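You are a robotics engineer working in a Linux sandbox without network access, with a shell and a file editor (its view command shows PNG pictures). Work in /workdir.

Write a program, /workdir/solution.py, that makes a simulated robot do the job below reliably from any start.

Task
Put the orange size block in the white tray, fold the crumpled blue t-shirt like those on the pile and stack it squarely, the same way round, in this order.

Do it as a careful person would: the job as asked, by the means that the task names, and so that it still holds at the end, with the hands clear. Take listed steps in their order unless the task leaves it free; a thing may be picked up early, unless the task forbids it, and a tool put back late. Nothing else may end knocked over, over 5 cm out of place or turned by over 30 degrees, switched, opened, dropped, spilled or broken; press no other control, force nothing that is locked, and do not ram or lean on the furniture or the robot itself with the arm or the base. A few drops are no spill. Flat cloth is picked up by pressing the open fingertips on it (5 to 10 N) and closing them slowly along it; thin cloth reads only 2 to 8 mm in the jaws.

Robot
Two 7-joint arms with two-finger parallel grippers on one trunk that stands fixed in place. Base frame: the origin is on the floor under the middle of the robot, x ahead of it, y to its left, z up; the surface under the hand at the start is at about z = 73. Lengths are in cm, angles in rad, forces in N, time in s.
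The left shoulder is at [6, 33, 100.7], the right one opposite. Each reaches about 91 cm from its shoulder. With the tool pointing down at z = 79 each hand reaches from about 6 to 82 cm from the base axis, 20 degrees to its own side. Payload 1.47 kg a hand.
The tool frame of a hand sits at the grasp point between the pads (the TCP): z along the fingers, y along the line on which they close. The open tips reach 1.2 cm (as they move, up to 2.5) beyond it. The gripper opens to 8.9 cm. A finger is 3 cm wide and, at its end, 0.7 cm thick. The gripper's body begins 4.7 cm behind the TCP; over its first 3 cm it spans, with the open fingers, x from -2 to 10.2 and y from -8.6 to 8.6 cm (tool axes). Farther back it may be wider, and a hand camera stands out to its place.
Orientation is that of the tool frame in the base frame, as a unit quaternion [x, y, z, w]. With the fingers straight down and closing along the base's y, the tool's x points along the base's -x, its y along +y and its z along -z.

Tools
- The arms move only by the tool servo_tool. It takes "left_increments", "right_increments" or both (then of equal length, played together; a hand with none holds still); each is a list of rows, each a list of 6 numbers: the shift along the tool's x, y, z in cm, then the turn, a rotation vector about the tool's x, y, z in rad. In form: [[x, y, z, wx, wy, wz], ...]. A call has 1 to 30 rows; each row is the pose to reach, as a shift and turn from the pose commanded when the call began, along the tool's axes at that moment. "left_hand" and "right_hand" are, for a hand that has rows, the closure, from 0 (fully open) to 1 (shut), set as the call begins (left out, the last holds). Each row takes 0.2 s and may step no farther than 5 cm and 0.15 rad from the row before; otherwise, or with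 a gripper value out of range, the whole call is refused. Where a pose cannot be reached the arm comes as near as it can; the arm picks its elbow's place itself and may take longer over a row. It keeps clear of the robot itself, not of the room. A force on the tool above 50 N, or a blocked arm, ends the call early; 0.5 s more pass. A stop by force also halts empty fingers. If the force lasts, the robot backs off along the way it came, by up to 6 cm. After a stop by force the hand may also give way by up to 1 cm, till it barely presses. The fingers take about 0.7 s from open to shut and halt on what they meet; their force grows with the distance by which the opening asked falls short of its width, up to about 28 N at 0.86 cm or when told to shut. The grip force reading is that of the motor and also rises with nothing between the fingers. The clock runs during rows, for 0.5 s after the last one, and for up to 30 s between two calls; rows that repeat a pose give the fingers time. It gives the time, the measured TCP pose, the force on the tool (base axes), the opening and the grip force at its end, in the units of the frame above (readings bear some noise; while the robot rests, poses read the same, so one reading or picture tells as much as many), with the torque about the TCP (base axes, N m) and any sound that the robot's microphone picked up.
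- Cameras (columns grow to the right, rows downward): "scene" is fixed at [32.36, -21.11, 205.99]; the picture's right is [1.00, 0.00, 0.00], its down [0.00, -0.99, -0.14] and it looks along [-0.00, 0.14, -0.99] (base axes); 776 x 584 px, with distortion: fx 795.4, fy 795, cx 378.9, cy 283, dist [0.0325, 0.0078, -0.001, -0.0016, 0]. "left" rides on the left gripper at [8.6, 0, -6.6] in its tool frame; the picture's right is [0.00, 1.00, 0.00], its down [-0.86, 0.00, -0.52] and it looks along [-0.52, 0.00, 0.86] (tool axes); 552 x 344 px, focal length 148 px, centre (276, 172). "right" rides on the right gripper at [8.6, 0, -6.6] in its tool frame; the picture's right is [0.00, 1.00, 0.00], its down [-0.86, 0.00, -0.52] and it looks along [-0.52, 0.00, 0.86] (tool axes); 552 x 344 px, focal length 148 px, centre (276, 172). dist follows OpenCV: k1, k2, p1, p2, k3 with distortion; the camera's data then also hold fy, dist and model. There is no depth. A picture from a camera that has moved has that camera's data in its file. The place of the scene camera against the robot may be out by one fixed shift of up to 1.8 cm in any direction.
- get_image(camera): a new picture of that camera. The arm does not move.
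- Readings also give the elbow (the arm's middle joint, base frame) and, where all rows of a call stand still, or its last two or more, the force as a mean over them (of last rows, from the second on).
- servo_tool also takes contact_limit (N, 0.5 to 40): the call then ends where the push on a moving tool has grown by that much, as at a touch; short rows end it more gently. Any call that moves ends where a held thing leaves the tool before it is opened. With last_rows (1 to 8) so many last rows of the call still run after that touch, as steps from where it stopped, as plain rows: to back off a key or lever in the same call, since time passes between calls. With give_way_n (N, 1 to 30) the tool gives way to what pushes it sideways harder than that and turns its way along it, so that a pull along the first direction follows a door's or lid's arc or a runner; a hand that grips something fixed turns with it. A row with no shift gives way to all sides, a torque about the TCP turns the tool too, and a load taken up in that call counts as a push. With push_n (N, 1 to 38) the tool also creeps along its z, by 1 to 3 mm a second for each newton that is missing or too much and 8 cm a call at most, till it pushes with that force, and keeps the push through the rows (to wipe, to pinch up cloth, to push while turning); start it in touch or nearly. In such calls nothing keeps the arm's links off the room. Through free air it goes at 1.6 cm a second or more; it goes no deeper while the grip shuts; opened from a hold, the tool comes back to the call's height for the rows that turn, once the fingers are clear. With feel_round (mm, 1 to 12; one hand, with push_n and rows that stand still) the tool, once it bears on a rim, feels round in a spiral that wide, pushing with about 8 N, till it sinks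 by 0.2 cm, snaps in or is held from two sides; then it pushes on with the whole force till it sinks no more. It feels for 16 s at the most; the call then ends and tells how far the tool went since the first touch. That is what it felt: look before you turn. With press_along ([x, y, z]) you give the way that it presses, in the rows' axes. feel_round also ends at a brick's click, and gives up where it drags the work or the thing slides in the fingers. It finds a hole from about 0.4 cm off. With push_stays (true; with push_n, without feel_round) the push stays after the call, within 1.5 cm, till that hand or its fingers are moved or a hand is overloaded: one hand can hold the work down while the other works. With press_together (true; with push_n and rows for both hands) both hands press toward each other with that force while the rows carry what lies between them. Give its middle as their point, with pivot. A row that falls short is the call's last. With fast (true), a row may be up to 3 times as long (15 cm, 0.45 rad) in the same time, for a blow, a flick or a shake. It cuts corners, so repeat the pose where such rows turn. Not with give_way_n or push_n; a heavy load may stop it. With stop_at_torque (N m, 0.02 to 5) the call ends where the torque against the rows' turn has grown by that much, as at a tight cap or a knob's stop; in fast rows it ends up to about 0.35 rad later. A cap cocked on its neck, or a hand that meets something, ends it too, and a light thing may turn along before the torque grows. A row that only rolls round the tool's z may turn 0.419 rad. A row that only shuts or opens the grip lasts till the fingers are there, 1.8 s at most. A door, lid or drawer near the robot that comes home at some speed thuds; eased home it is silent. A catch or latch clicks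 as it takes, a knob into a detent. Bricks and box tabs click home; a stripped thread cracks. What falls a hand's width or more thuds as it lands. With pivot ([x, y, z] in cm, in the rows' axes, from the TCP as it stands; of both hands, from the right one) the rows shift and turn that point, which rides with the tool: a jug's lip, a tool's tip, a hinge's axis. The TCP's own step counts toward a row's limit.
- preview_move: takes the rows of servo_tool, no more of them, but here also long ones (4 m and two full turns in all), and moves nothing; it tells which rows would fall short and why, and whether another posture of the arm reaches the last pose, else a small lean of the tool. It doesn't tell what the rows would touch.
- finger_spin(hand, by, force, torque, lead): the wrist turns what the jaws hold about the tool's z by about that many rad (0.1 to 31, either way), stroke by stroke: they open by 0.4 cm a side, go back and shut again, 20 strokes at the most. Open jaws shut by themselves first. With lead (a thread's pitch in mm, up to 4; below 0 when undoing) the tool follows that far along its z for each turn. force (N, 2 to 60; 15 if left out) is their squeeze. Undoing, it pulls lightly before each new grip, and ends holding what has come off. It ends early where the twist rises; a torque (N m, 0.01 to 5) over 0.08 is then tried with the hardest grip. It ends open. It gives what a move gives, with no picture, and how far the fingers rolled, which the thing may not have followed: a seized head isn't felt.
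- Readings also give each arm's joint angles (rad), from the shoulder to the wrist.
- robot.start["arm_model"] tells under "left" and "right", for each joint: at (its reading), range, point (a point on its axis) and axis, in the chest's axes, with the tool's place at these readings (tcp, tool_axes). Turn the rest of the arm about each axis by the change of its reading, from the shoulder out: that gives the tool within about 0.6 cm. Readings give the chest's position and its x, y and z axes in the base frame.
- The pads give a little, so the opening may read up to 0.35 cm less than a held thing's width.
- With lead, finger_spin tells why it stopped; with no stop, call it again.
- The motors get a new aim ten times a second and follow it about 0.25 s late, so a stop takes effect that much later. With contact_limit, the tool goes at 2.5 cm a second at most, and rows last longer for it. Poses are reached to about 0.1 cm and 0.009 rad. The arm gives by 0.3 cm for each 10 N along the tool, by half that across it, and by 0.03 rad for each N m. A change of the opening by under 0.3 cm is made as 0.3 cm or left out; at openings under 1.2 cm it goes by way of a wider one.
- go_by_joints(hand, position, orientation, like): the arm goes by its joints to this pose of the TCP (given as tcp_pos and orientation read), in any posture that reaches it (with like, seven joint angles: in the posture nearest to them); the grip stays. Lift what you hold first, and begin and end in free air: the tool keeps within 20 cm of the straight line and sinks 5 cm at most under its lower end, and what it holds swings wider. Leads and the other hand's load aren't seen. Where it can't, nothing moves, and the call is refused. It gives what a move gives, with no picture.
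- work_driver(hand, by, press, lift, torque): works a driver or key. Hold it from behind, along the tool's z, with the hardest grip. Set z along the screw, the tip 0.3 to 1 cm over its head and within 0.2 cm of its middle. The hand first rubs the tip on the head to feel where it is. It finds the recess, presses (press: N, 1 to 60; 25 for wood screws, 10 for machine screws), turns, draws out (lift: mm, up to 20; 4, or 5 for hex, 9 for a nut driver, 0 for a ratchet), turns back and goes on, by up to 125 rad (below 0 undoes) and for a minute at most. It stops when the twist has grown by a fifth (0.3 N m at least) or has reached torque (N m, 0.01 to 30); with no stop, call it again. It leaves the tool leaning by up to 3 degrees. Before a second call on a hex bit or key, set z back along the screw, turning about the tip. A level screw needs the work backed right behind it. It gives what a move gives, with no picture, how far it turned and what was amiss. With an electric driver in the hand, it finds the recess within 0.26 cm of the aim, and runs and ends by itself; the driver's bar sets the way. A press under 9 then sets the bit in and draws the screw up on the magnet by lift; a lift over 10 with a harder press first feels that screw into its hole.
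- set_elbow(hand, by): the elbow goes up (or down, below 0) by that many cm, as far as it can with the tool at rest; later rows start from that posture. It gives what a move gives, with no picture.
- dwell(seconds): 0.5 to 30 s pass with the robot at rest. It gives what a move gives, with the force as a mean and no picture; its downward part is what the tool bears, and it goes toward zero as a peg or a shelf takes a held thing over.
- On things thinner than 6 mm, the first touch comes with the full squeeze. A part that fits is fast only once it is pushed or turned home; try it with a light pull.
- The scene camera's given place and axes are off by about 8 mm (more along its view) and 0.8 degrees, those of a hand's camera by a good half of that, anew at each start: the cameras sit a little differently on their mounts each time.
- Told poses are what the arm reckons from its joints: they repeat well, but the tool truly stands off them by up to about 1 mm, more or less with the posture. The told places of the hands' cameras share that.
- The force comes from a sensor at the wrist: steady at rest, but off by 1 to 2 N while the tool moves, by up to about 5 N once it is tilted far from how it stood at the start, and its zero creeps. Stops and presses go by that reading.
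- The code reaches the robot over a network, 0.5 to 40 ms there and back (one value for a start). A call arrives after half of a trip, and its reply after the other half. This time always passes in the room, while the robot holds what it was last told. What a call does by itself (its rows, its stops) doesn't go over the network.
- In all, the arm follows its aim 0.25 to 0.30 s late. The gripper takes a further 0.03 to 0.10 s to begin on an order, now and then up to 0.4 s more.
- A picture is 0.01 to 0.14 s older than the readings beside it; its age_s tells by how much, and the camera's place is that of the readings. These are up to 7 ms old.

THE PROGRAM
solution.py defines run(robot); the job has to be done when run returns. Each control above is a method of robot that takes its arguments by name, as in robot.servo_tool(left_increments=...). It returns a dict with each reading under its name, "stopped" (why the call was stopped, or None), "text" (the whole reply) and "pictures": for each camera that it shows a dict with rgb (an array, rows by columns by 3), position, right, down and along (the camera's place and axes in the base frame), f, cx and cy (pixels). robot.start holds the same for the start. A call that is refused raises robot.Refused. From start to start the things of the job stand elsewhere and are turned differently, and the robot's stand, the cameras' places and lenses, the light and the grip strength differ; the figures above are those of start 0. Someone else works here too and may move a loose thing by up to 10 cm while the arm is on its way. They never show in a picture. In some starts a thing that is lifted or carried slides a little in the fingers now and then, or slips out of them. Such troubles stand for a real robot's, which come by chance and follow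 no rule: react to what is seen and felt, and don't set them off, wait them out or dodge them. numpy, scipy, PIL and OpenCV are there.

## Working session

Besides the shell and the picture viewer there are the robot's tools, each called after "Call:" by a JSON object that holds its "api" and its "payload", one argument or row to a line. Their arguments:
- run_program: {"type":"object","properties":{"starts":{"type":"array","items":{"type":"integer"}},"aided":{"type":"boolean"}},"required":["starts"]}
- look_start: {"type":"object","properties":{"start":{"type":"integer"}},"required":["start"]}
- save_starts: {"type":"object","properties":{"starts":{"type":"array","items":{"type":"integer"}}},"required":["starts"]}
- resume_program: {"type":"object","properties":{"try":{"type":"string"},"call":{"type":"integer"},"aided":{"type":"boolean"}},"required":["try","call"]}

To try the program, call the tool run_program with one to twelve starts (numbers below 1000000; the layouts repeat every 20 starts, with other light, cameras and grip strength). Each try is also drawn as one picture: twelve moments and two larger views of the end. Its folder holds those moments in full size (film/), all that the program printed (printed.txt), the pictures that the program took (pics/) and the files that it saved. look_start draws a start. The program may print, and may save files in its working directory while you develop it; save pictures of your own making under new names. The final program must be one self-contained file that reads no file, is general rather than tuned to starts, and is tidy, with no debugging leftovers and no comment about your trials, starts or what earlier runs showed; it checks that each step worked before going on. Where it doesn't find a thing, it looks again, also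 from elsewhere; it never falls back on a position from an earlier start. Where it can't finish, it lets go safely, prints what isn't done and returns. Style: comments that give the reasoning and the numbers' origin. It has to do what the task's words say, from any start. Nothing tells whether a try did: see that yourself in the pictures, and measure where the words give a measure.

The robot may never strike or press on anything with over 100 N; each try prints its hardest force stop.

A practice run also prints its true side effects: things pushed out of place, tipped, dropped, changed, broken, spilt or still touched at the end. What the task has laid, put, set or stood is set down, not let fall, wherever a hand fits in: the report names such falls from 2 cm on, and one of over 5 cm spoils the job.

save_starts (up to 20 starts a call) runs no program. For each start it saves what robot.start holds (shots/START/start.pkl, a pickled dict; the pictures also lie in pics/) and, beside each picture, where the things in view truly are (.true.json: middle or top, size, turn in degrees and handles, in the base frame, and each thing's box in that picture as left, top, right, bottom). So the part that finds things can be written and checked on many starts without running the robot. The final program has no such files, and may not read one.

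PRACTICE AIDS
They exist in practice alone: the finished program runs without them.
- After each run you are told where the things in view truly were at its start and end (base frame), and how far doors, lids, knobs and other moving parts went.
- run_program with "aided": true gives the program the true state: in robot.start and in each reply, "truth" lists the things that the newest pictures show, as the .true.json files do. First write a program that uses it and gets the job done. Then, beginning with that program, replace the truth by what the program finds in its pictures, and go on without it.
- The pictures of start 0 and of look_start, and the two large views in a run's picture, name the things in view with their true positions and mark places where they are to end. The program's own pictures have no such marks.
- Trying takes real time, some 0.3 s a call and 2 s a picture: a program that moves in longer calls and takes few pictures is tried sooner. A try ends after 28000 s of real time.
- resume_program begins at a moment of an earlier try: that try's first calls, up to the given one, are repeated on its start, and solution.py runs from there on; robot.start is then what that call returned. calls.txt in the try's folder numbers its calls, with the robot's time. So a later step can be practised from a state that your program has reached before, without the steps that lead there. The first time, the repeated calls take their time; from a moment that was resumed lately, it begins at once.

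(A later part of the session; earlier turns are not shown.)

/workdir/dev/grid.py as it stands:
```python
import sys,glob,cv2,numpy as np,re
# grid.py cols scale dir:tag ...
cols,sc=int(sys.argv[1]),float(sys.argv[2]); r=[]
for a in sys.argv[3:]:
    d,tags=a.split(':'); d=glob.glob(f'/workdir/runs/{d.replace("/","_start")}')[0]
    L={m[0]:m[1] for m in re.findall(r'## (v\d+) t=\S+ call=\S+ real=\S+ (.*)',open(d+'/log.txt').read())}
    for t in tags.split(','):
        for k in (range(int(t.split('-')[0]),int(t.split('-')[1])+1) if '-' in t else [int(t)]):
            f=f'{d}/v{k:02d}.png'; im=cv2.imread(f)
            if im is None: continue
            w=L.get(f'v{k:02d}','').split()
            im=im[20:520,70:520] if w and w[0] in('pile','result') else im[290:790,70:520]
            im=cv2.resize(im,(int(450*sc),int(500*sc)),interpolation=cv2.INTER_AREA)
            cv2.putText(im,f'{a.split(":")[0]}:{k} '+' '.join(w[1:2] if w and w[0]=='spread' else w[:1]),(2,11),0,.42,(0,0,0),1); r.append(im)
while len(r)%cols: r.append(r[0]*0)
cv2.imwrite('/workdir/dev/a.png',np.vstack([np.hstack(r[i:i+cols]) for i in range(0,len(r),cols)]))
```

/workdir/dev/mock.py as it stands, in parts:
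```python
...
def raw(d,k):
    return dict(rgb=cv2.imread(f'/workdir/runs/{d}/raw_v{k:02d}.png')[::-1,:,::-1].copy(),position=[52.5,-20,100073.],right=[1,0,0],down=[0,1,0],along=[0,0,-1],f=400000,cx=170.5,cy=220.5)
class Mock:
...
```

```bash
cd /workdir; for s in 0 1 2 3 4 5 6 7 8 9 10 12; do echo "== $s"; grep "^##\|END\|Error" runs/020_start$s/log.txt | grep -v " tray " | sed 's/ real=[0-9]*//' | cut -c1-190; cat runs/020_start$s/printed.txt; done
```

```text
== 0
## v00 t=31 call=18 pile [51.6, 10.0] -179.41 0.53
## v01 t=35 call=20 spread streak hem 4.13 ends 22.9 area 278
## v02 t=57 call=29 spread stretch hem 0.55 ends 35.0 area 608
## v03 t=86 call=38 spread stretch hem 1.25 ends 38.1 area 490
## v04 t=109 call=46 spread stretch hem 1.27 ends 35.4 area 655
## v05 t=133 call=55 spread lay_from_hem hem 1.43 ends 46.0 area 814
## v06 t=157 call=63 spread stretch hem 0.74 ends 49.6 area 1272
## v07 t=182 call=71 spread quarter_turn hem 0.55 ends 47.3 area 1200
## v08 t=212 call=80 spread lay_from_hem hem 0.38 ends 43.4 area 852
##  t=236 call=89 flat? 0.29 0.31 0.25 0.59 [28.0, -30.9] -0.22 0.86 21.65 -19.58
## v09 t=236 call=89 spread flat hem 0.31 ends 50.8 area 1387
## v10 t=236 call=90 hem corner 1 [28.1, -30.9] [41.7, 16.2]
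## v11 t=257 call=98 sleeve 1 [29.9, -29.7] 14.92
## v12 t=272 call=105 hem corner -1 [30.3, -28.9] [41.8, -17.0]
## v13 t=289 call=113 sleeve -1 [30.8, -30.0] 16.40
## v14 t=300 call=120 strip [30.8, -30.2] [[9.10, 13.10, 13.10, 11.80, 11.60, 10.30, 7.80, 6.30], [10.60, 11.10, 11.10, 10.20, 10.40, 10.20, 9.40, 9.20]]
END t=317
Not done: the shirt is not stacked: stopped in row 17 (left hand): the force on the tool passed its limit at 50 N (the readings are from after the stop); the commanded pose is now the measured one
== 1
## v00 t=29 call=18 pile [51.1, 6.4] 178.83 0.58
## v01 t=32 call=20 spread streak hem 3.88 ends 23.8 area 294
## v02 t=52 call=29 spread streak hem 1.43 ends 41.5 area 505
## v03 t=75 call=38 spread streak hem 1.30 ends 36.5 area 408
## v04 t=93 call=47 spread streak hem 1.07 ends 34.6 area 417
## v05 t=116 call=56 spread streak hem 1.17 ends 38.8 area 513
## v06 t=135 call=65 spread streak hem 1.20 ends 39.5 area 419
## v07 t=157 call=74 spread streak hem 1.02 ends 37.3 area 476
## v08 t=177 call=83 spread stretch hem 1.64 ends 47.9 area 617
## v09 t=196 call=91 spread stretch hem 1.21 ends 49.2 area 882
## v10 t=218 call=100 spread lay_from_hem hem 0.55 ends 49.5 area 1047
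## v11 t=240 call=109 spread stretch hem 0.52 ends 50.4 area 1372
## v12 t=263 call=118 spread quarter_turn hem 0.47 ends 51.2 area 1175
## v13 t=286 call=126 spread streak hem 0.51 ends 41.6 area 805
END t=313
Not done: the shirt is not stacked: the shirt would not lie flat
== 2
## v00 t=30 call=18 pile [50.7, 9.2] -174.05 0.75
## v01 t=32 call=20 spread streak hem 4.35 ends 22.3 area 261
## v02 t=50 call=29 spread streak hem 1.08 ends 31.8 area 434
## v03 t=69 call=38 spread streak hem 1.46 ends 40.7 area 574
## v04 t=89 call=47 spread streak hem 1.27 ends 39.4 area 431
## v05 t=109 call=56 spread streak hem 1.03 ends 35.8 area 428
## v06 t=132 call=65 spread stretch hem 1.26 ends 46.8 area 618
## v07 t=155 call=74 spread quarter_turn hem 0.50 ends 50.0 area 1101
## v08 t=177 call=83 spread lay_from_hem hem 0.48 ends 42.4 area 848
##  t=200 call=92 flat? 0.32 0.61 0.05 -0.64 [26.6, -30.6] -0.42 -0.37 19.23 -19.26
## v09 t=200 call=92 spread stretch hem 0.61 ends 49.6 area 1350
## v10 t=220 call=100 spread lay_from_hem hem 0.37 ends 49.2 area 1258
##  t=242 call=108 flat? 0.28 0.32 2.17 -0.79 [28.1, -30.3] -1.27 -1.23 20.95 -19.72
## v11 t=242 call=108 spread stretch hem 0.32 ends 48.5 area 1319
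## v12 t=268 call=116 spread lay_from_hem hem 0.29 ends 49.6 area 1285
##  t=294 call=125 flat? 0.32 0.30 1.84 -0.65 [28.3, -29.3] -1.42 -2.22 21.36 -19.96
## v13 t=294 call=125 spread stretch hem 0.30 ends 49.4 area 1344
END t=316
Not done: the shirt is not stacked: the shirt would not lie flat
== 3
## v00 t=29 call=18 pile [51.1, 7.1] 178.07 0.70
## v01 t=32 call=20 spread streak hem 3.73 ends 24.0 area 301
## v02 t=55 call=29 spread stretch hem 1.63 ends 48.0 area 658
## v03 t=82 call=38 spread stretch hem 1.32 ends 47.4 area 973
## v04 t=108 call=47 spread lay_from_hem hem 0.28 ends 51.7 area 1176
## v05 t=138 call=56 spread stretch hem 0.46 ends 49.2 area 1377
## v06 t=161 call=65 spread quarter_turn hem 0.23 ends 47.2 area 1031
## v07 t=183 call=73 spread streak hem 0.35 ends 41.9 area 842
## v08 t=202 call=82 spread streak hem 1.10 ends 37.1 area 425
## v09 t=225 call=91 spread streak hem 1.48 ends 41.9 area 666
## v10 t=245 call=100 spread stretch hem 1.58 ends 42.4 area 539
## v11 t=267 call=109 spread stretch hem 1.48 ends 42.9 area 790
## v12 t=294 call=118 spread lay_from_hem hem 0.32 ends 51.2 area 1184
## v13 t=319 call=128 spread stretch hem 0.43 ends 50.7 area 1380
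END t=347
Not done: the shirt is not stacked: the shirt would not lie flat
== 4
## v00 t=28 call=18 pile [51.9, 9.1] -179.65 0.47
## v01 t=31 call=20 spread streak hem 3.76 ends 24.3 area 302
## v02 t=53 call=29 spread stretch hem 1.45 ends 42.5 area 520
##  t=62 call=33 SETBACK the right hand holds no cloth
## v03 t=71 call=39 spread streak hem 1.56 ends 42.5 area 534
##  t=77 call=43 SETBACK the right hand holds no cloth
## v04 t=83 call=48 spread streak hem 1.58 ends 42.5 area 534
##  t=90 call=52 SETBACK the right hand holds no cloth
## v05 t=96 call=57 spread streak hem 1.58 ends 42.6 area 535
##  t=102 call=61 SETBACK the right hand holds no cloth
## v06 t=108 call=66 spread streak hem 1.58 ends 42.5 area 534
##  t=115 call=70 SETBACK the right hand holds no cloth
## v07 t=122 call=75 spread streak hem 1.57 ends 42.3 area 534
## v08 t=145 call=84 spread stretch hem 1.33 ends 46.8 area 532
## v09 t=169 call=93 spread stretch hem 1.19 ends 48.1 area 952
## v10 t=195 call=104 spread lay_from_hem hem 0.32 ends 52.5 area 1178
##  t=226 call=114 flat? 0.22 0.39 -1.31 1.44 [26.8, -25.9] -4.74 -2.99 18.91 -20.70
## v11 t=226 call=114 spread flat hem 0.39 ends 51.3 area 1456
## v12 t=226 call=115 hem corner 1 [26.8, -25.9] [43.1, 15.7]
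## v13 t=244 call=123 sleeve 1 [28.5, -24.6] 16.22
## v14 t=255 call=130 hem corner -1 [28.8, -23.4] [43.5, -17.7]
## v15 t=270 call=137 sleeve -1 [29.3, -24.8] 16.40
## v16 t=282 call=144 strip [29.3, -25.8] [[8.70, 9.60, 10.00, 10.60, 11.10, 11.10, 9.90, 9.10], [9.10, 9.50, 9.60, 9.50, 9.00, 8.60, 7.90, 7.00]]
## v17 t=315 call=156 pile [51.9, 8.9] -179.76 0.49
## v18 t=319 call=158 packet 22.19 [10.08, 8.45]
END t=338
Not done: the shirt is not stacked: the left hand holds no cloth
== 5
## v00 t=30 call=18 pile [51.3, 6.4] 177.07 0.85
## v01 t=33 call=20 spread streak hem 4.41 ends 22.1 area 256
## v02 t=52 call=30 spread streak hem 2.47 ends 28.2 area 366
## v03 t=75 call=39 spread stretch hem 1.33 ends 44.4 area 537
## v04 t=101 call=48 spread stretch hem 1.27 ends 47.0 area 886
## v05 t=126 call=57 spread lay_from_hem hem 0.69 ends 49.1 area 1012
## v06 t=154 call=66 spread stretch hem 0.59 ends 49.6 area 1305
## v07 t=179 call=75 spread quarter_turn hem 0.45 ends 50.1 area 1088
## v08 t=205 call=83 spread streak hem 0.51 ends 41.6 area 745
## v09 t=230 call=92 spread stretch hem 1.16 ends 45.0 area 452
##  t=236 call=95 SETBACK the left hand holds no cloth
## v10 t=248 call=101 spread streak hem 1.10 ends 45.2 area 455
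## v11 t=271 call=110 spread stretch hem 1.05 ends 47.3 area 521
## v12 t=295 call=119 spread stretch hem 1.66 ends 48.7 area 817
## v13 t=321 call=129 spread lay_from_hem hem 0.49 ends 50.4 area 1116
END t=350
Not done: the shirt is not stacked: the shirt would not lie flat
== 6
## v00 t=29 call=18 pile [50.8, 8.9] -177.83 0.71
## v01 t=32 call=20 spread streak hem 3.79 ends 23.8 area 294
## v02 t=55 call=29 spread streak hem 1.08 ends 36.1 area 469
## v03 t=75 call=38 spread stretch hem 1.68 ends 43.4 area 546
## v04 t=100 call=47 spread stretch hem 1.48 ends 42.9 area 766
## v05 t=122 call=55 spread stretch hem 1.34 ends 42.7 area 631
## v06 t=145 call=64 spread streak hem 1.22 ends 41.8 area 558
## v07 t=168 call=73 spread stretch hem 1.17 ends 42.2 area 434
## v08 t=195 call=82 spread stretch hem 1.45 ends 42.0 area 546
## v09 t=225 call=92 spread stretch hem 1.44 ends 46.7 area 985
## v10 t=244 call=100 spread lay_from_hem hem 0.40 ends 50.5 area 1063
##  t=269 call=108 flat? 0.21 0.29 0.91 -0.57 [27.8, -27.7] -1.12 -3.30 19.35 -19.95
## v11 t=269 call=108 spread flat hem 0.29 ends 49.0 area 1362
## v12 t=269 call=109 hem corner 1 [27.9, -27.7] [42.1, 15.2]
## v13 t=284 call=116 sleeve 1 [29.0, -26.6] 16.26
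## v14 t=295 call=123 hem corner -1 [29.3, -25.9] [40.9, -16.7]
## v15 t=315 call=130 sleeve -1 [29.9, -27.1] 16.40
## v16 t=330 call=137 strip [29.9, -28.1] [[9.70, 10.40, 11.20, 11.90, 12.60, 12.30, 11.20, 9.10], [8.50, 10.30, 9.60, 8.60, 8.70, 7.50, 6.50, 4.00]]
## v17 t=354 call=146 pile [50.7, 9.0] -177.42 0.73
## v18 t=357 call=148 packet 20.82 [11.01, 7.72]
## v19 t=387 call=159 pile [50.1, 9.6] 179.97 0.91
END t=391
== 7
## v00 t=29 call=18 pile [51.4, 8.5] 177.97 0.71
## v01 t=32 call=20 spread streak hem 3.97 ends 23.5 area 286
## v02 t=50 call=29 spread streak hem 1.23 ends 38.0 area 561
## v03 t=73 call=38 spread stretch hem 1.68 ends 43.7 area 632
## v04 t=98 call=47 spread stretch hem 1.54 ends 44.0 area 741
## v05 t=121 call=55 spread lay_from_hem hem 1.59 ends 44.9 area 959
## v06 t=145 call=64 spread streak hem 1.72 ends 48.4 area 1305
## v07 t=169 call=73 spread stretch hem 1.24 ends 48.5 area 491
## v08 t=195 call=83 spread quarter_turn hem 0.57 ends 50.6 area 1050
## v09 t=224 call=92 spread lay_from_hem hem 0.53 ends 40.0 area 799
## v10 t=250 call=100 spread stretch hem 0.28 ends 49.9 area 1304
## v11 t=270 call=109 spread quarter_turn hem 0.30 ends 51.4 area 1193
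## v12 t=296 call=118 spread lay_from_hem hem 0.42 ends 42.7 area 845
##  t=321 call=126 flat? 0.29 0.36 1.99 0.06 [28.5, -30.8] -1.55 -1.01 24.18 -21.92
## v13 t=321 call=126 spread stretch hem 0.36 ends 49.8 area 1358
END t=350
Not done: the shirt is not stacked: the shirt would not lie flat
== 8
## v00 t=30 call=18 pile [52.4, 6.8] -175.96 0.73
## v01 t=33 call=20 spread streak hem 4.29 ends 22.4 area 265
## v02 t=51 call=29 spread streak hem 0.92 ends 33.4 area 573
## v03 t=74 call=38 spread stretch hem 1.27 ends 45.6 area 599
## v04 t=96 call=47 spread stretch hem 1.39 ends 46.6 area 921
## v05 t=122 call=55 spread lay_from_hem hem 0.47 ends 50.0 area 1176
##  t=146 call=63 flat? 0.33 0.49 -0.07 1.03 [27.7, -28.8] 0.73 0.68 19.99 -18.53
## v06 t=146 call=63 spread flat hem 0.49 ends 49.4 area 1348
## v07 t=146 call=64 hem corner 1 [27.8, -28.8] [41.3, 15.4]
## v08 t=164 call=72 sleeve 1 [29.1, -27.5] 14.31
## v09 t=180 call=79 hem corner -1 [29.5, -26.8] [41.8, -17.0]
## v10 t=196 call=86 sleeve -1 [30.0, -28.1] 16.40
## v11 t=209 call=93 strip [30.2, -28.9] [[9.90, 11.60, 12.60, 11.10, 10.40, 9.40, 7.80, 6.50], [9.10, 9.10, 9.50, 9.90, 9.40, 8.50, 7.30, 6.20]]
## v12 t=245 call=106 pile [52.3, 6.8] -175.78 0.73
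## v13 t=247 call=108 packet 20.57 [12.29, 8.21]
## v14 t=275 call=120 pile [39.7, 18.3] -88.92 1.40
END t=278
== 9
## v00 t=28 call=18 pile [52.8, 9.9] -177.97 0.56
## v01 t=31 call=20 spread streak hem 3.61 ends 24.3 area 308
## v02 t=50 call=29 spread stretch hem 1.69 ends 43.2 area 540
## v03 t=71 call=38 spread stretch hem 1.35 ends 46.4 area 978
## v04 t=94 call=46 spread stretch hem 0.92 ends 48.6 area 1088
## v05 t=118 call=54 spread streak hem 1.36 ends 49.5 area 876
## v06 t=139 call=63 spread stretch hem 1.42 ends 47.1 area 446
## v07 t=162 call=71 spread stretch hem 2.21 ends 48.4 area 975
## v08 t=190 call=81 spread stretch hem 1.19 ends 47.6 area 985
## v09 t=208 call=89 spread lay_from_hem hem 0.32 ends 52.0 area 1124
##  t=232 call=98 flat? 0.25 0.28 -1.17 0.05 [26.6, -30.6] 1.17 0.66 20.49 -20.44
## v10 t=232 call=98 spread flat hem 0.28 ends 50.1 area 1443
## v11 t=232 call=99 hem corner 1 [26.6, -30.6] [43.6, 15.5]
## v12 t=248 call=107 sleeve 1 [28.3, -29.0] 15.66
## v13 t=264 call=114 hem corner -1 [28.5, -28.0] [42.8, -17.0]
## v14 t=281 call=122 sleeve -1 [29.2, -29.3] 16.40
## v15 t=297 call=129 strip [29.2, -30.2] [[9.10, 10.00, 10.50, 11.10, 11.60, 11.40, 10.20, 8.90], [8.90, 9.20, 9.50, 9.40, 9.40, 8.80, 8.00, 6.30]]
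## v16 t=324 call=138 pile [52.7, 10.0] -177.90 0.58
## v17 t=327 call=140 packet 22.24 [11.82, 8.51]
## v18 t=356 call=152 pile [29.4, 9.2] -4.84 1.72
END t=359
== 10
## v00 t=30 call=18 pile [50.6, 9.3] -178.02 0.87
## v01 t=32 call=20 spread streak hem 4.08 ends 23.2 area 279
## v02 t=56 call=29 spread streak hem 1.26 ends 41.1 area 464
## v03 t=79 call=38 spread stretch hem 1.30 ends 44.6 area 660
## v04 t=100 call=47 spread stretch hem 1.29 ends 45.1 area 907
## v05 t=122 call=55 spread lay_from_hem hem 0.84 ends 49.5 area 1144
##  t=146 call=64 flat? 0.30 0.72 2.39 0.47 [28.9, -29.1] -0.07 -1.96 19.26 -19.98
## v06 t=146 call=64 spread stretch hem 0.72 ends 46.5 area 1276
## v07 t=170 call=72 spread lay_from_hem hem 0.66 ends 48.6 area 1250
##  t=195 call=80 flat? 0.99 0.50 42.14 3.19 [67.6, -27.2] -0.52 -0.56 5.82 -38.06
## v08 t=195 call=80 spread stretch hem 0.50 ends 47.2 area 1265
## v09 t=221 call=89 spread lay_from_hem hem 0.48 ends 49.0 area 1263
##  t=246 call=98 flat? 0.28 0.54 3.49 0.23 [28.9, -29.1] -0.26 -1.09 19.97 -20.44
## v10 t=246 call=98 spread stretch hem 0.54 ends 47.1 area 1268
## v11 t=266 call=107 spread lay_from_hem hem 0.46 ends 48.8 area 1232
## v12 t=292 call=117 spread streak hem 0.46 ends 47.8 area 1288
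## v13 t=318 call=126 spread stretch hem 1.94 ends 47.5 area 650
END t=344
Not done: the shirt is not stacked: the shirt would not lie flat
== 12
## v00 t=28 call=18 pile [51.8, 8.4] 177.92 0.73
## v01 t=31 call=20 spread streak hem 3.96 ends 23.6 area 278
## v02 t=50 call=29 spread stretch hem 1.33 ends 48.4 area 606
## v03 t=76 call=38 spread stretch hem 1.61 ends 48.3 area 936
## v04 t=100 call=47 spread lay_from_hem hem 0.36 ends 50.8 area 1076
##  t=129 call=57 flat? 0.30 0.68 0.93 -0.33 [27.6, -31.4] 0.15 1.15 19.62 -18.58
## v05 t=129 call=57 spread stretch hem 0.68 ends 48.1 area 1315
## v06 t=152 call=65 spread lay_from_hem hem 0.30 ends 49.8 area 1272
##  t=176 call=74 flat? 0.29 0.39 1.18 0.23 [27.8, -28.4] -2.52 -1.29 19.77 -19.71
## v07 t=176 call=74 spread flat hem 0.39 ends 49.0 area 1335
## v08 t=176 call=75 hem corner 1 [28.0, -28.5] [41.2, 15.5]
## v09 t=192 call=83 sleeve 1 [30.3, -27.4] 15.66
## v10 t=208 call=90 hem corner -1 [30.6, -26.6] [41.4, -16.3]
## v11 t=225 call=98 sleeve -1 [31.6, -28.0] 16.40
## v12 t=236 call=105 strip [31.7, -28.5] [[9.00, 11.50, 11.50, 10.40, 10.20, 9.70, 8.40, 6.50], [9.50, 10.10, 10.20, 10.00, 9.20, 8.60, 7.40, 6.60]]
END t=247
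Not done: the shirt is not stacked: stopped in row 17 (left hand): the arm was blocked; the commanded pose is now the measured one
```

```bash
cd /workdir; python3 dev/grid.py 9 .42 020/8:6-14 020/9:10-18 020/6:11-19 020/4:11-18,18 020/0:9-14,14,14,14 020/12:7-12
```

```text
(no output)
```

View /workdir/dev/a.png

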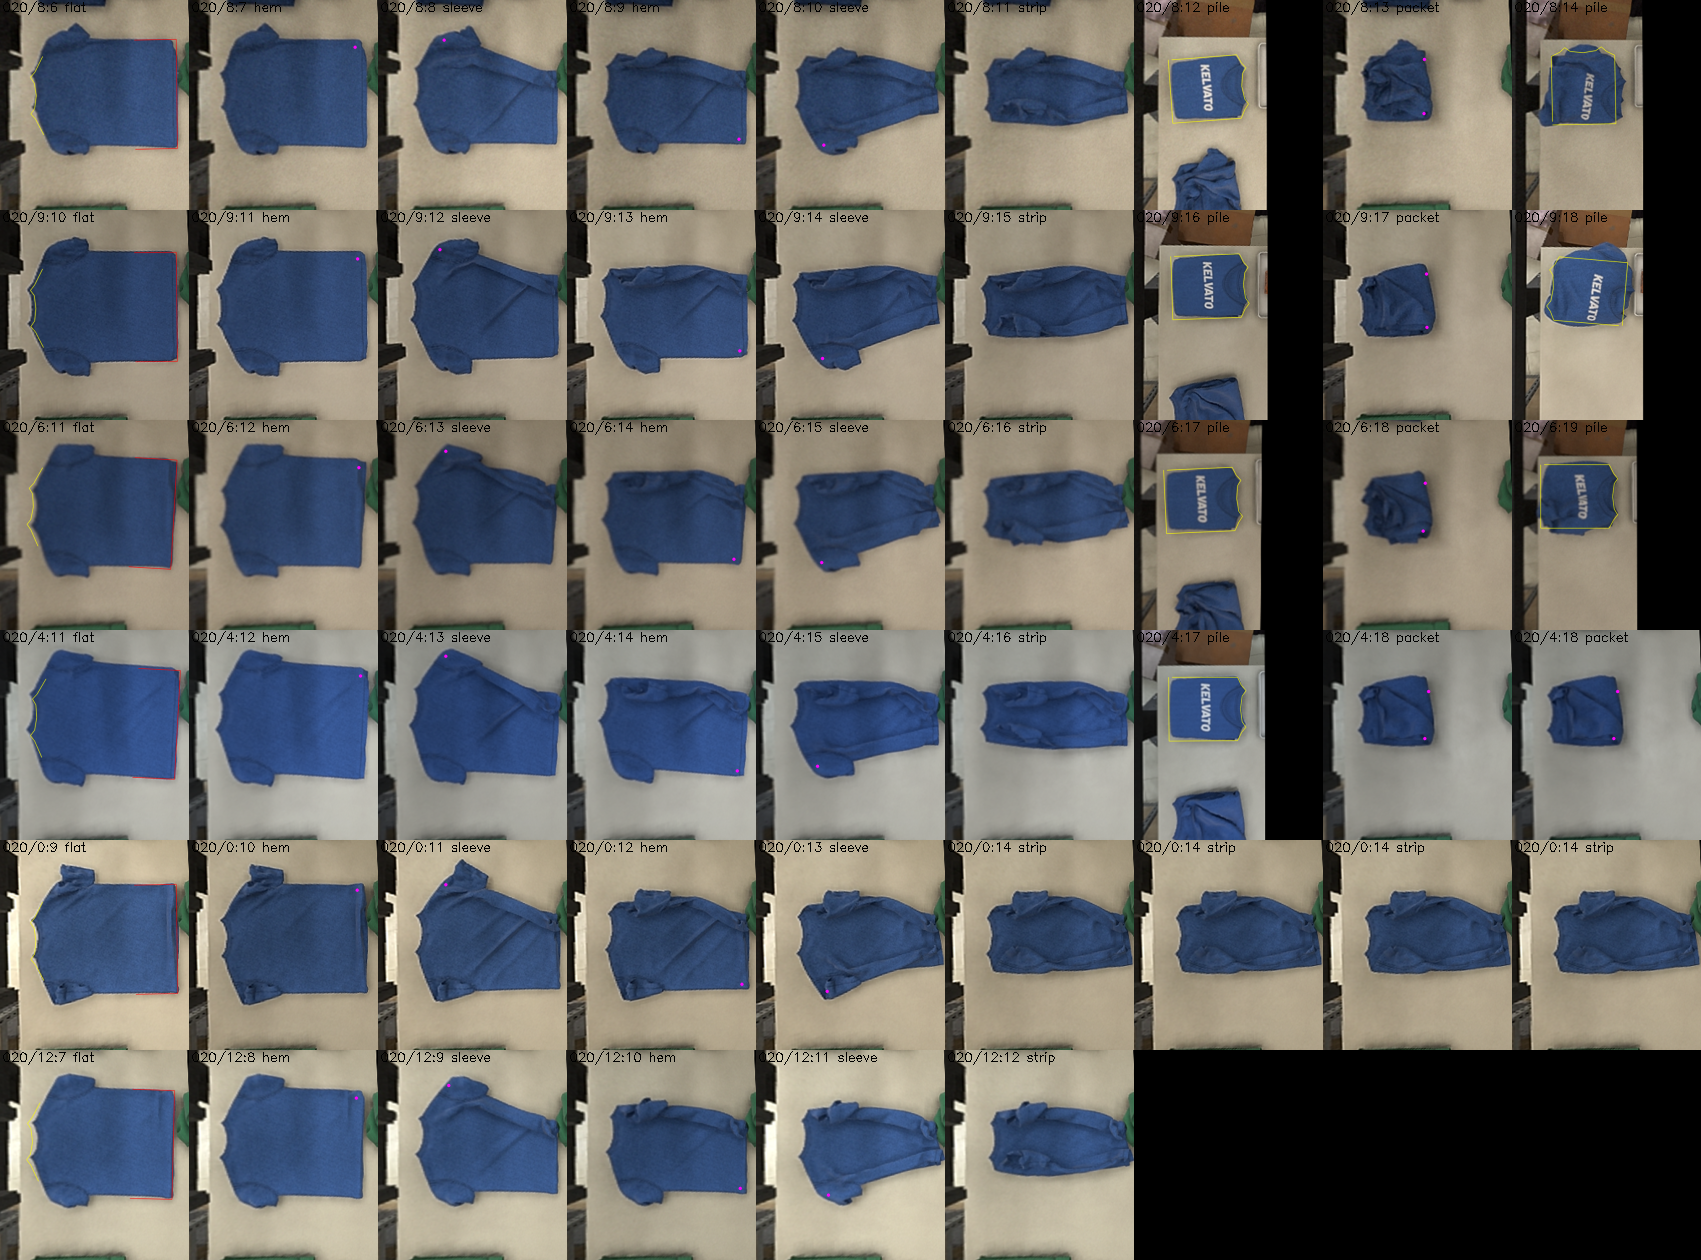

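View /workdir/runs/020_start6/film.png

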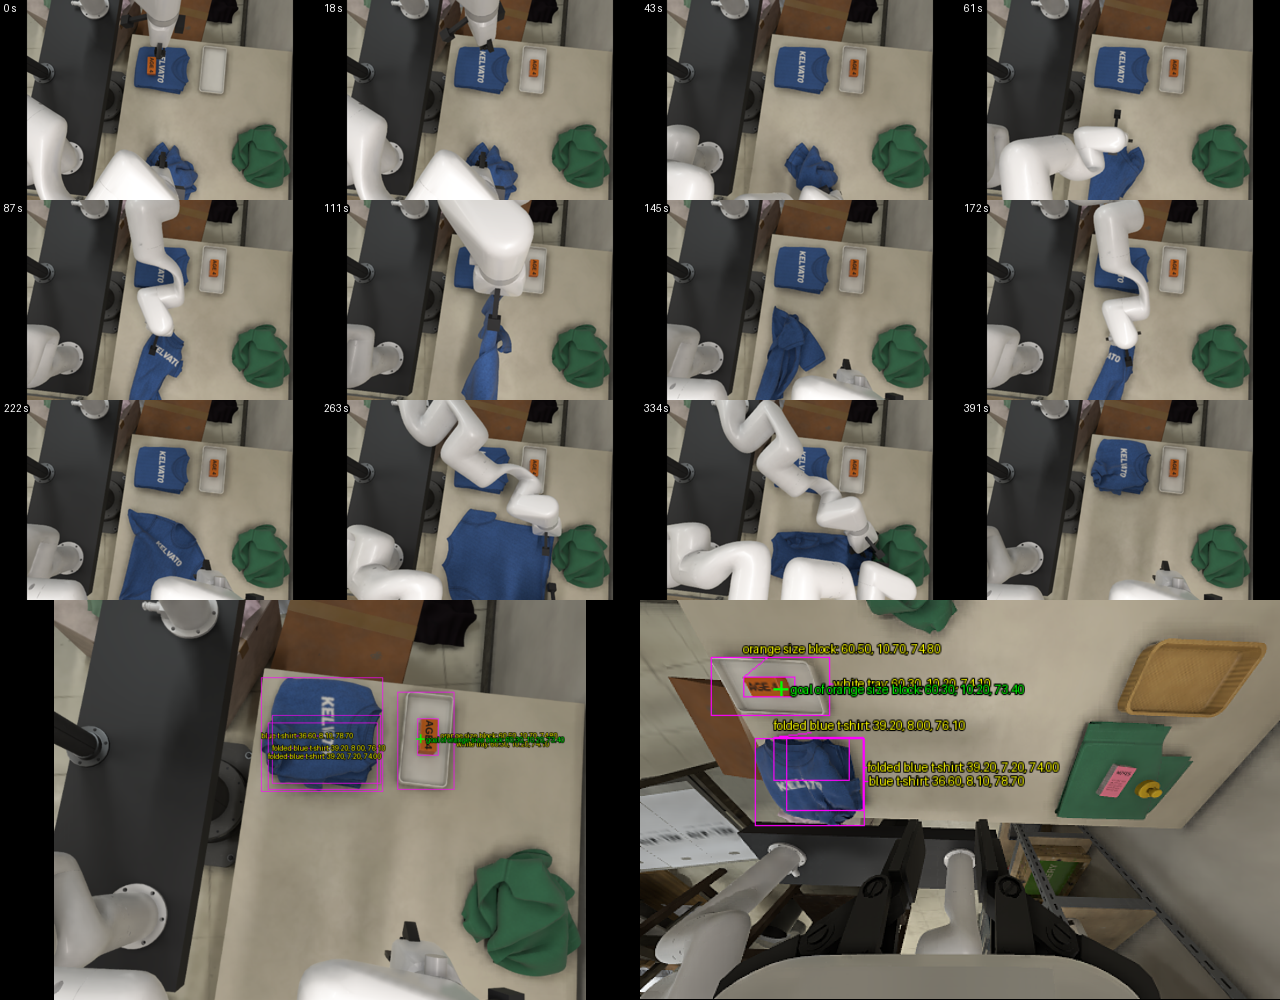

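```bash
cd /workdir; cat > dev/zoom.py <<'E'
import sys,glob,cv2,numpy as np,re
# zoom.py cols scale run/start:tags ... : enlarged crops of the raw top views with 5 cm ticks
cols,sc=int(sys.argv[1]),float(sys.argv[2]); r=[]
for a in sys.argv[3:]:
    d,tags=a.split(':'); d=glob.glob(f'/workdir/runs/{d.replace("/","_start")}')[0]
    L={m[0]:m[1] for m in re.findall(r'## (v\d+) t=\S+ call=\S+ real=\S+ (.*)',open(d+'/log.txt').read())}
    for t in tags.split(','):
        for k in (range(int(t.split('-')[0]),int(t.split('-')[1])+1) if '-' in t else [int(t)]):
            im=cv2.imread(f'{d}/raw_v{k:02d}.png')
            if im is None: continue
            w=L.get(f'v{k:02d}','').split()
            x0,y1,n=(20,28,160) if w and w[0] in('pile','result') else (22,-3,216)
            c0=int((x0-10)*4); r0=440-int((y1+75)*4); im=im[r0:r0+n,c0:c0+n]; S=int(400*sc); im=cv2.resize(im,(S,S),interpolation=cv2.INTER_CUBIC)
            im=np.clip((im/255.)**.75*255,0,255).astype(np.uint8); q=S/n*4
            for x in range(25,80,5):
                for y in range(-60,30,5): cv2.circle(im,(int((x-x0)*q),int((y1-y)*q)),1+(x%10==0 and y%10==0),(0,0,255),-1)
            cv2.putText(im,f'{a.split(":")[0]}:{k} '+' '.join(w[1:2] if w and w[0]=='spread' else w[:1]),(2,11),0,.42,(0,0,0),1); r.append(im)
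while len(r)%cols: r.append(r[0]*0)
cv2.imwrite('/workdir/dev/a.png',np.vstack([np.hstack(r[i:i+cols]) for i in range(0,len(r),cols)]))
E
python3 dev/zoom.py 4 1.05 020/9:10,12,13,15,17,18 020/6:19 020/8:14 020/4:11,16,18 020/6:18; for s in 4 9; do grep "^  [0-9]" runs/020_start$s/log.txt | sed 's/ j=\[[^]]*\]//g' | tail -22 | cut -c1-170; done;  grep "^  [0-9]" runs/020_start0/log.txt | tail -5 | cut -c1-250; grep truth runs/020_start[689]/log.txt | awk -F: '{a[$1]=$0} END{for(k in a)print a[k]}'
```

```text
  146 287.6 servo n=3 push_n L [69.47, -22.27, 76.04] F=[-0.5, 1.5, 2.2] g=3.51 R [70.86, -33.76, 76.01] F=[-1.3, 0.3, 6.0] g=3.51 
  147 288.7 servo n=3 push_n L [69.69, -22.49, 76.04] F=[-0.9, 1.9, 4.3] g=3.51 R [70.86, -33.77, 76.0] F=[-1.3, 0.4, 6.8] g=3.51 
  148 289.9 servo n=3 push_n L [69.8, -22.59, 76.02] F=[-1.5, 1.9, 5.1] g=3.51 R [70.86, -33.77, 76.0] F=[-1.2, 0.3, 6.8] g=3.51 
  149 295.6 servo n=2 push_n L [70.12, -22.91, 76.02] F=[-2.2, 1.4, 7.4] g=0.55 R [70.92, -33.74, 76.12] F=[-0.4, 0.5, 6.5] g=0.35 
  150 299.7 servo n=17 L [34.05, -19.89, 77.35] F=[0.4, 0.3, 0.3] g=0.55 R [35.6, -31.51, 78.45] F=[0.3, 0.8, -0.1] g=0.35 
  151 300.8 servo n=1 L [34.07, -19.88, 77.34] F=[-0.1, 0.4, -0.2] g=3.48 R [35.63, -31.51, 78.47] F=[0.0, 0.5, 0.0] g=3.45 
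  152 305.1 servo n=15 L [38.04, 27.97, 103.49] F=[-0.5, 0.0, -0.1] g=3.48 R [52.06, -31.04, 113.01] F=[0.1, 0.3, -0.5] g=3.45 
  153 309.6 go_by n=0 L [37.99, 27.99, 103.47] F=[-0.1, 0.0, 0.1] g=3.48 
  154 311.7 go_by n=0 R [52.04, -31.03, 112.96] F=[0.1, 0.5, -0.1] g=3.45 
  155 315.0 servo n=10 R [35.82, 9.0, 109.75] F=[0.1, 0.3, -0.3] g=3.45 
  157 318.6 servo n=11 R [51.8, -31.04, 113.09] F=[0.3, 0.4, -0.4] g=3.45 
  159 322.3 servo n=15 L [50.34, -19.28, 78.16] F=[-0.2, 0.2, -0.7] g=3.97 R [48.71, -34.07, 78.11] F=[0.0, 0.3, -0.3] g=3.97 
  160 323.5 servo n=3 push_n L [50.29, -19.46, 77.34] F=[0.0, 0.4, -0.1] g=3.97 R [48.72, -33.96, 77.26] F=[0.0, 0.4, 0.2] g=3.97 
  161 324.6 servo n=3 push_n L [50.32, -19.59, 76.51] F=[-0.1, 0.2, 2.4] g=3.97 R [48.69, -33.8, 76.45] F=[0.1, 0.4, 1.2] g=3.97 
  162 325.7 servo n=3 push_n L [50.33, -19.61, 76.37] F=[0.2, 1.0, 5.8] g=4.0 R [48.77, -33.75, 76.12] F=[-0.6, -0.1, 3.9] g=3.97 
  163 326.9 servo n=3 push_n L [50.37, -19.61, 76.36] F=[0.1, 0.7, 6.5] g=4.0 R [48.8, -33.77, 76.04] F=[-0.7, 0.2, 6.2] g=4.0 
  164 328.6 servo n=2 push_n L [50.27, -19.76, 76.2] F=[-1.4, 0.0, 6.5] g=0.03 R [48.88, -33.67, 76.08] F=[-0.9, 0.6, 7.6] g=0.84 
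  165 329.5 servo n=2 R [48.77, -33.38, 83.05] F=[0.0, 1.1, -1.1] g=0.81 
  166 332.0 servo n=1 L [50.26, -19.73, 76.4] F=[0.2, 0.1, 0.9] g=3.97 R [48.75, -33.36, 83.18] F=[0.1, 0.1, -0.5] g=4.0 
  167 336.3 servo n=15 L [37.84, 28.01, 102.77] F=[-0.2, 0.1, -0.3] g=3.97 R [52.08, -31.16, 112.99] F=[0.1, 0.2, -0.2] g=4.0 
  168 337.1 go_by n=0 L [37.96, 28.0, 103.51] F=[0.0, -0.2, -0.3] g=3.97 
  169 338.0 go_by n=0 R [51.98, -31.01, 112.97] F=[0.0, 0.5, -0.1] g=4.0 
  128 297.2 servo n=9 R [51.94, -30.99, 113.06] F=[-0.1, 0.0, -0.3] g=3.48 
  130 302.0 servo n=17 L [68.66, -22.15, 76.22] F=[1.3, -0.9, 3.7] g=3.48 R [70.73, -33.11, 76.28] F=[0.4, -0.3, 0.6] g=3.48 
  131 303.2 servo n=3 push_n L [68.81, -22.33, 76.21] F=[-0.6, 0.8, 5.5] g=3.48 R [70.89, -33.1, 76.05] F=[-1.0, -0.2, 5.9] g=3.52 
  132 304.3 servo n=3 push_n L [68.9, -22.45, 76.18] F=[-0.7, 1.1, 6.6] g=3.48 R [70.89, -33.1, 76.04] F=[-1.2, 0.0, 6.3] g=3.52 
  133 310.1 servo n=2 push_n L [69.07, -22.79, 76.19] F=[-1.1, 0.8, 8.9] g=0.53 R [70.97, -33.07, 76.08] F=[-0.4, 0.0, 7.0] g=0.48 
  134 314.8 servo n=17 L [33.91, -23.65, 77.49] F=[1.0, -0.4, 1.4] g=0.53 R [35.7, -34.79, 78.53] F=[0.1, 0.0, 0.6] g=0.48 
  135 315.7 servo n=1 L [33.9, -23.65, 77.48] F=[0.5, -0.3, 0.9] g=3.52 R [35.69, -34.79, 78.53] F=[0.0, -0.2, 0.4] g=3.48 
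  136 320.5 servo n=15 L [38.07, 27.94, 103.65] F=[0.5, -0.1, 0.4] g=3.52 R [52.13, -31.06, 112.9] F=[0.0, 0.1, 0.3] g=3.48 
  137 323.8 servo n=10 R [36.76, 9.32, 109.37] F=[-0.2, -0.1, -0.1] g=3.48 
  139 327.4 servo n=11 R [51.94, -30.8, 113.21] F=[0.1, -0.2, -0.2] g=3.48 
  141 331.8 servo n=15 L [49.21, -20.07, 78.03] F=[0.8, -0.1, 0.8] g=4.04 R [49.6, -36.69, 78.09] F=[-0.1, -0.5, 0.2] g=3.96 
  142 332.9 servo n=3 push_n L [49.17, -20.1, 77.13] F=[0.2, 0.0, 0.9] g=4.04 R [49.59, -36.55, 77.27] F=[-0.2, -0.4, 0.2] g=3.96 
  143 334.1 servo n=3 push_n L [49.16, -20.22, 76.48] F=[0.3, 0.4, 2.5] g=4.04 R [49.61, -36.45, 76.5] F=[0.2, -0.6, 1.3] g=3.96 
  144 335.2 servo n=3 push_n L [49.21, -20.27, 76.3] F=[-0.1, 1.0, 5.0] g=4.04 R [49.59, -36.4, 76.23] F=[0.1, -0.9, 4.1] g=4.0 
  145 336.3 servo n=3 push_n L [49.24, -20.27, 76.25] F=[-0.4, 1.2, 6.8] g=4.08 R [49.62, -36.42, 76.15] F=[-1.1, -0.8, 6.4] g=4.0 
  146 337.7 servo n=2 push_n L [49.24, -20.38, 76.36] F=[0.1, -0.1, 7.1] g=0.2 R [49.66, -36.26, 76.26] F=[-1.5, 0.5, 7.0] g=0.84 
  147 343.0 servo n=20 L [55.24, 18.36, 105.57] F=[0.6, -0.2, 0.5] g=0.2 R [56.02, 1.51, 105.46] F=[-0.4, 0.2, -0.4] g=0.76 
  148 348.3 servo n=20 L [31.65, 17.46, 81.97] F=[1.0, 0.4, 0.6] g=0.2 R [32.09, 1.12, 82.09] F=[0.3, -0.3, -0.5] g=0.76 
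  149 349.5 servo n=1 L [31.65, 17.46, 81.97] F=[0.7, 0.5, 0.6] g=3.48 R [32.08, 1.12, 82.09] F=[0.0, -0.2, -0.4] g=3.48 
  150 353.2 servo n=16 L [37.92, 28.12, 103.52] F=[0.5, 0.1, 0.8] g=3.48 R [52.07, -30.93, 113.06] F=[0.2, -0.1, -0.1] g=3.48 
  151 355.8 servo n=10 R [36.72, 9.54, 109.39] F=[0.1, -0.3, 0.3] g=3.48 
  153 358.6 servo n=11 R [52.19, -30.99, 112.81] F=[0.3, -0.1, 0.2] g=3.48 
  122 306.1 servo n=1 L [68.05, -24.26, 76.95] F=[0.4, -0.1, 0.2] g=3.96 j=[-2.4, -1.3, 3.1, 0.9, 3.1, 0.5, -3.0] R [71.8, -36.67, 77.92] F=[-0.2, 0.2, 0.8] g=4.0 j=[-0.2, 0.9, 0.2, 1.3, -0.2, 1.0, 1.6] 
  123 310.5 servo n=17 L [37.92, 28.04, 103.25] F=[0.0, -0.2, 0.3] g=3.96 j=[-2.3, 0.6, 2.6, 2.3, -0.3, 1.4, 0.3] R [52.13, -30.92, 113.03] F=[-0.2, 0.3, 0.5] g=4.0 j=[-0.4, -0.0, 0.4, 1.6, 0.0, 1.6, -0.0] 
  124 314.5 go_by n=0 L [38.0, 28.02, 103.53] F=[0.2, -0.2, 0.1] g=3.96 j=[-0.7, -0.7, 0.6, 2.3, 0.4, 1.4, -0.4] 
  125 315.2 go_by n=0 L [38.03, 28.0, 103.52] F=[0.3, -0.2, 0.1] g=3.96 j=[-0.7, -0.7, 0.6, 2.3, 0.4, 1.4, -0.4] 
  126 316.6 go_by n=0 R [52.05, -31.0, 112.94] F=[0.0, 0.4, 0.9] g=4.0 j=[-0.3, -0.0, 0.4, 1.6, 0.0, 1.6, -0.0] 
runs/020_start6/log.txt:    truth {'own_corners': [[46.0, 13.2, 77.3], [39.3, 0.9, 77.3], [39.8, -2.6, 76.1], [42.7, 18.2, 77.1]], 'neck': [48.8, 9.0, 77.4], 'lies_open': 0.3, 'top_z': 82.6}
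runs/020_start9/log.txt:    truth {'own_corners': [[50.1, 11.7, 77.9], [42.2, 1.3, 77.3], [42.9, -0.4, 75.2], [45.1, 21.8, 73.9]], 'neck': [52.8, 3.8, 76.2], 'lies_open': 0.36, 'top_z': 81.2}
runs/020_start8/log.txt:    truth {'own_corners': [[45.4, 14.2, 77.3], [41.8, 1.0, 77.6], [41.5, -2.0, 77.7], [40.2, 18.8, 73.3]], 'neck': [50.8, 2.9, 77.3], 'lies_open': 0.33, 'top_z': 82.4}
```

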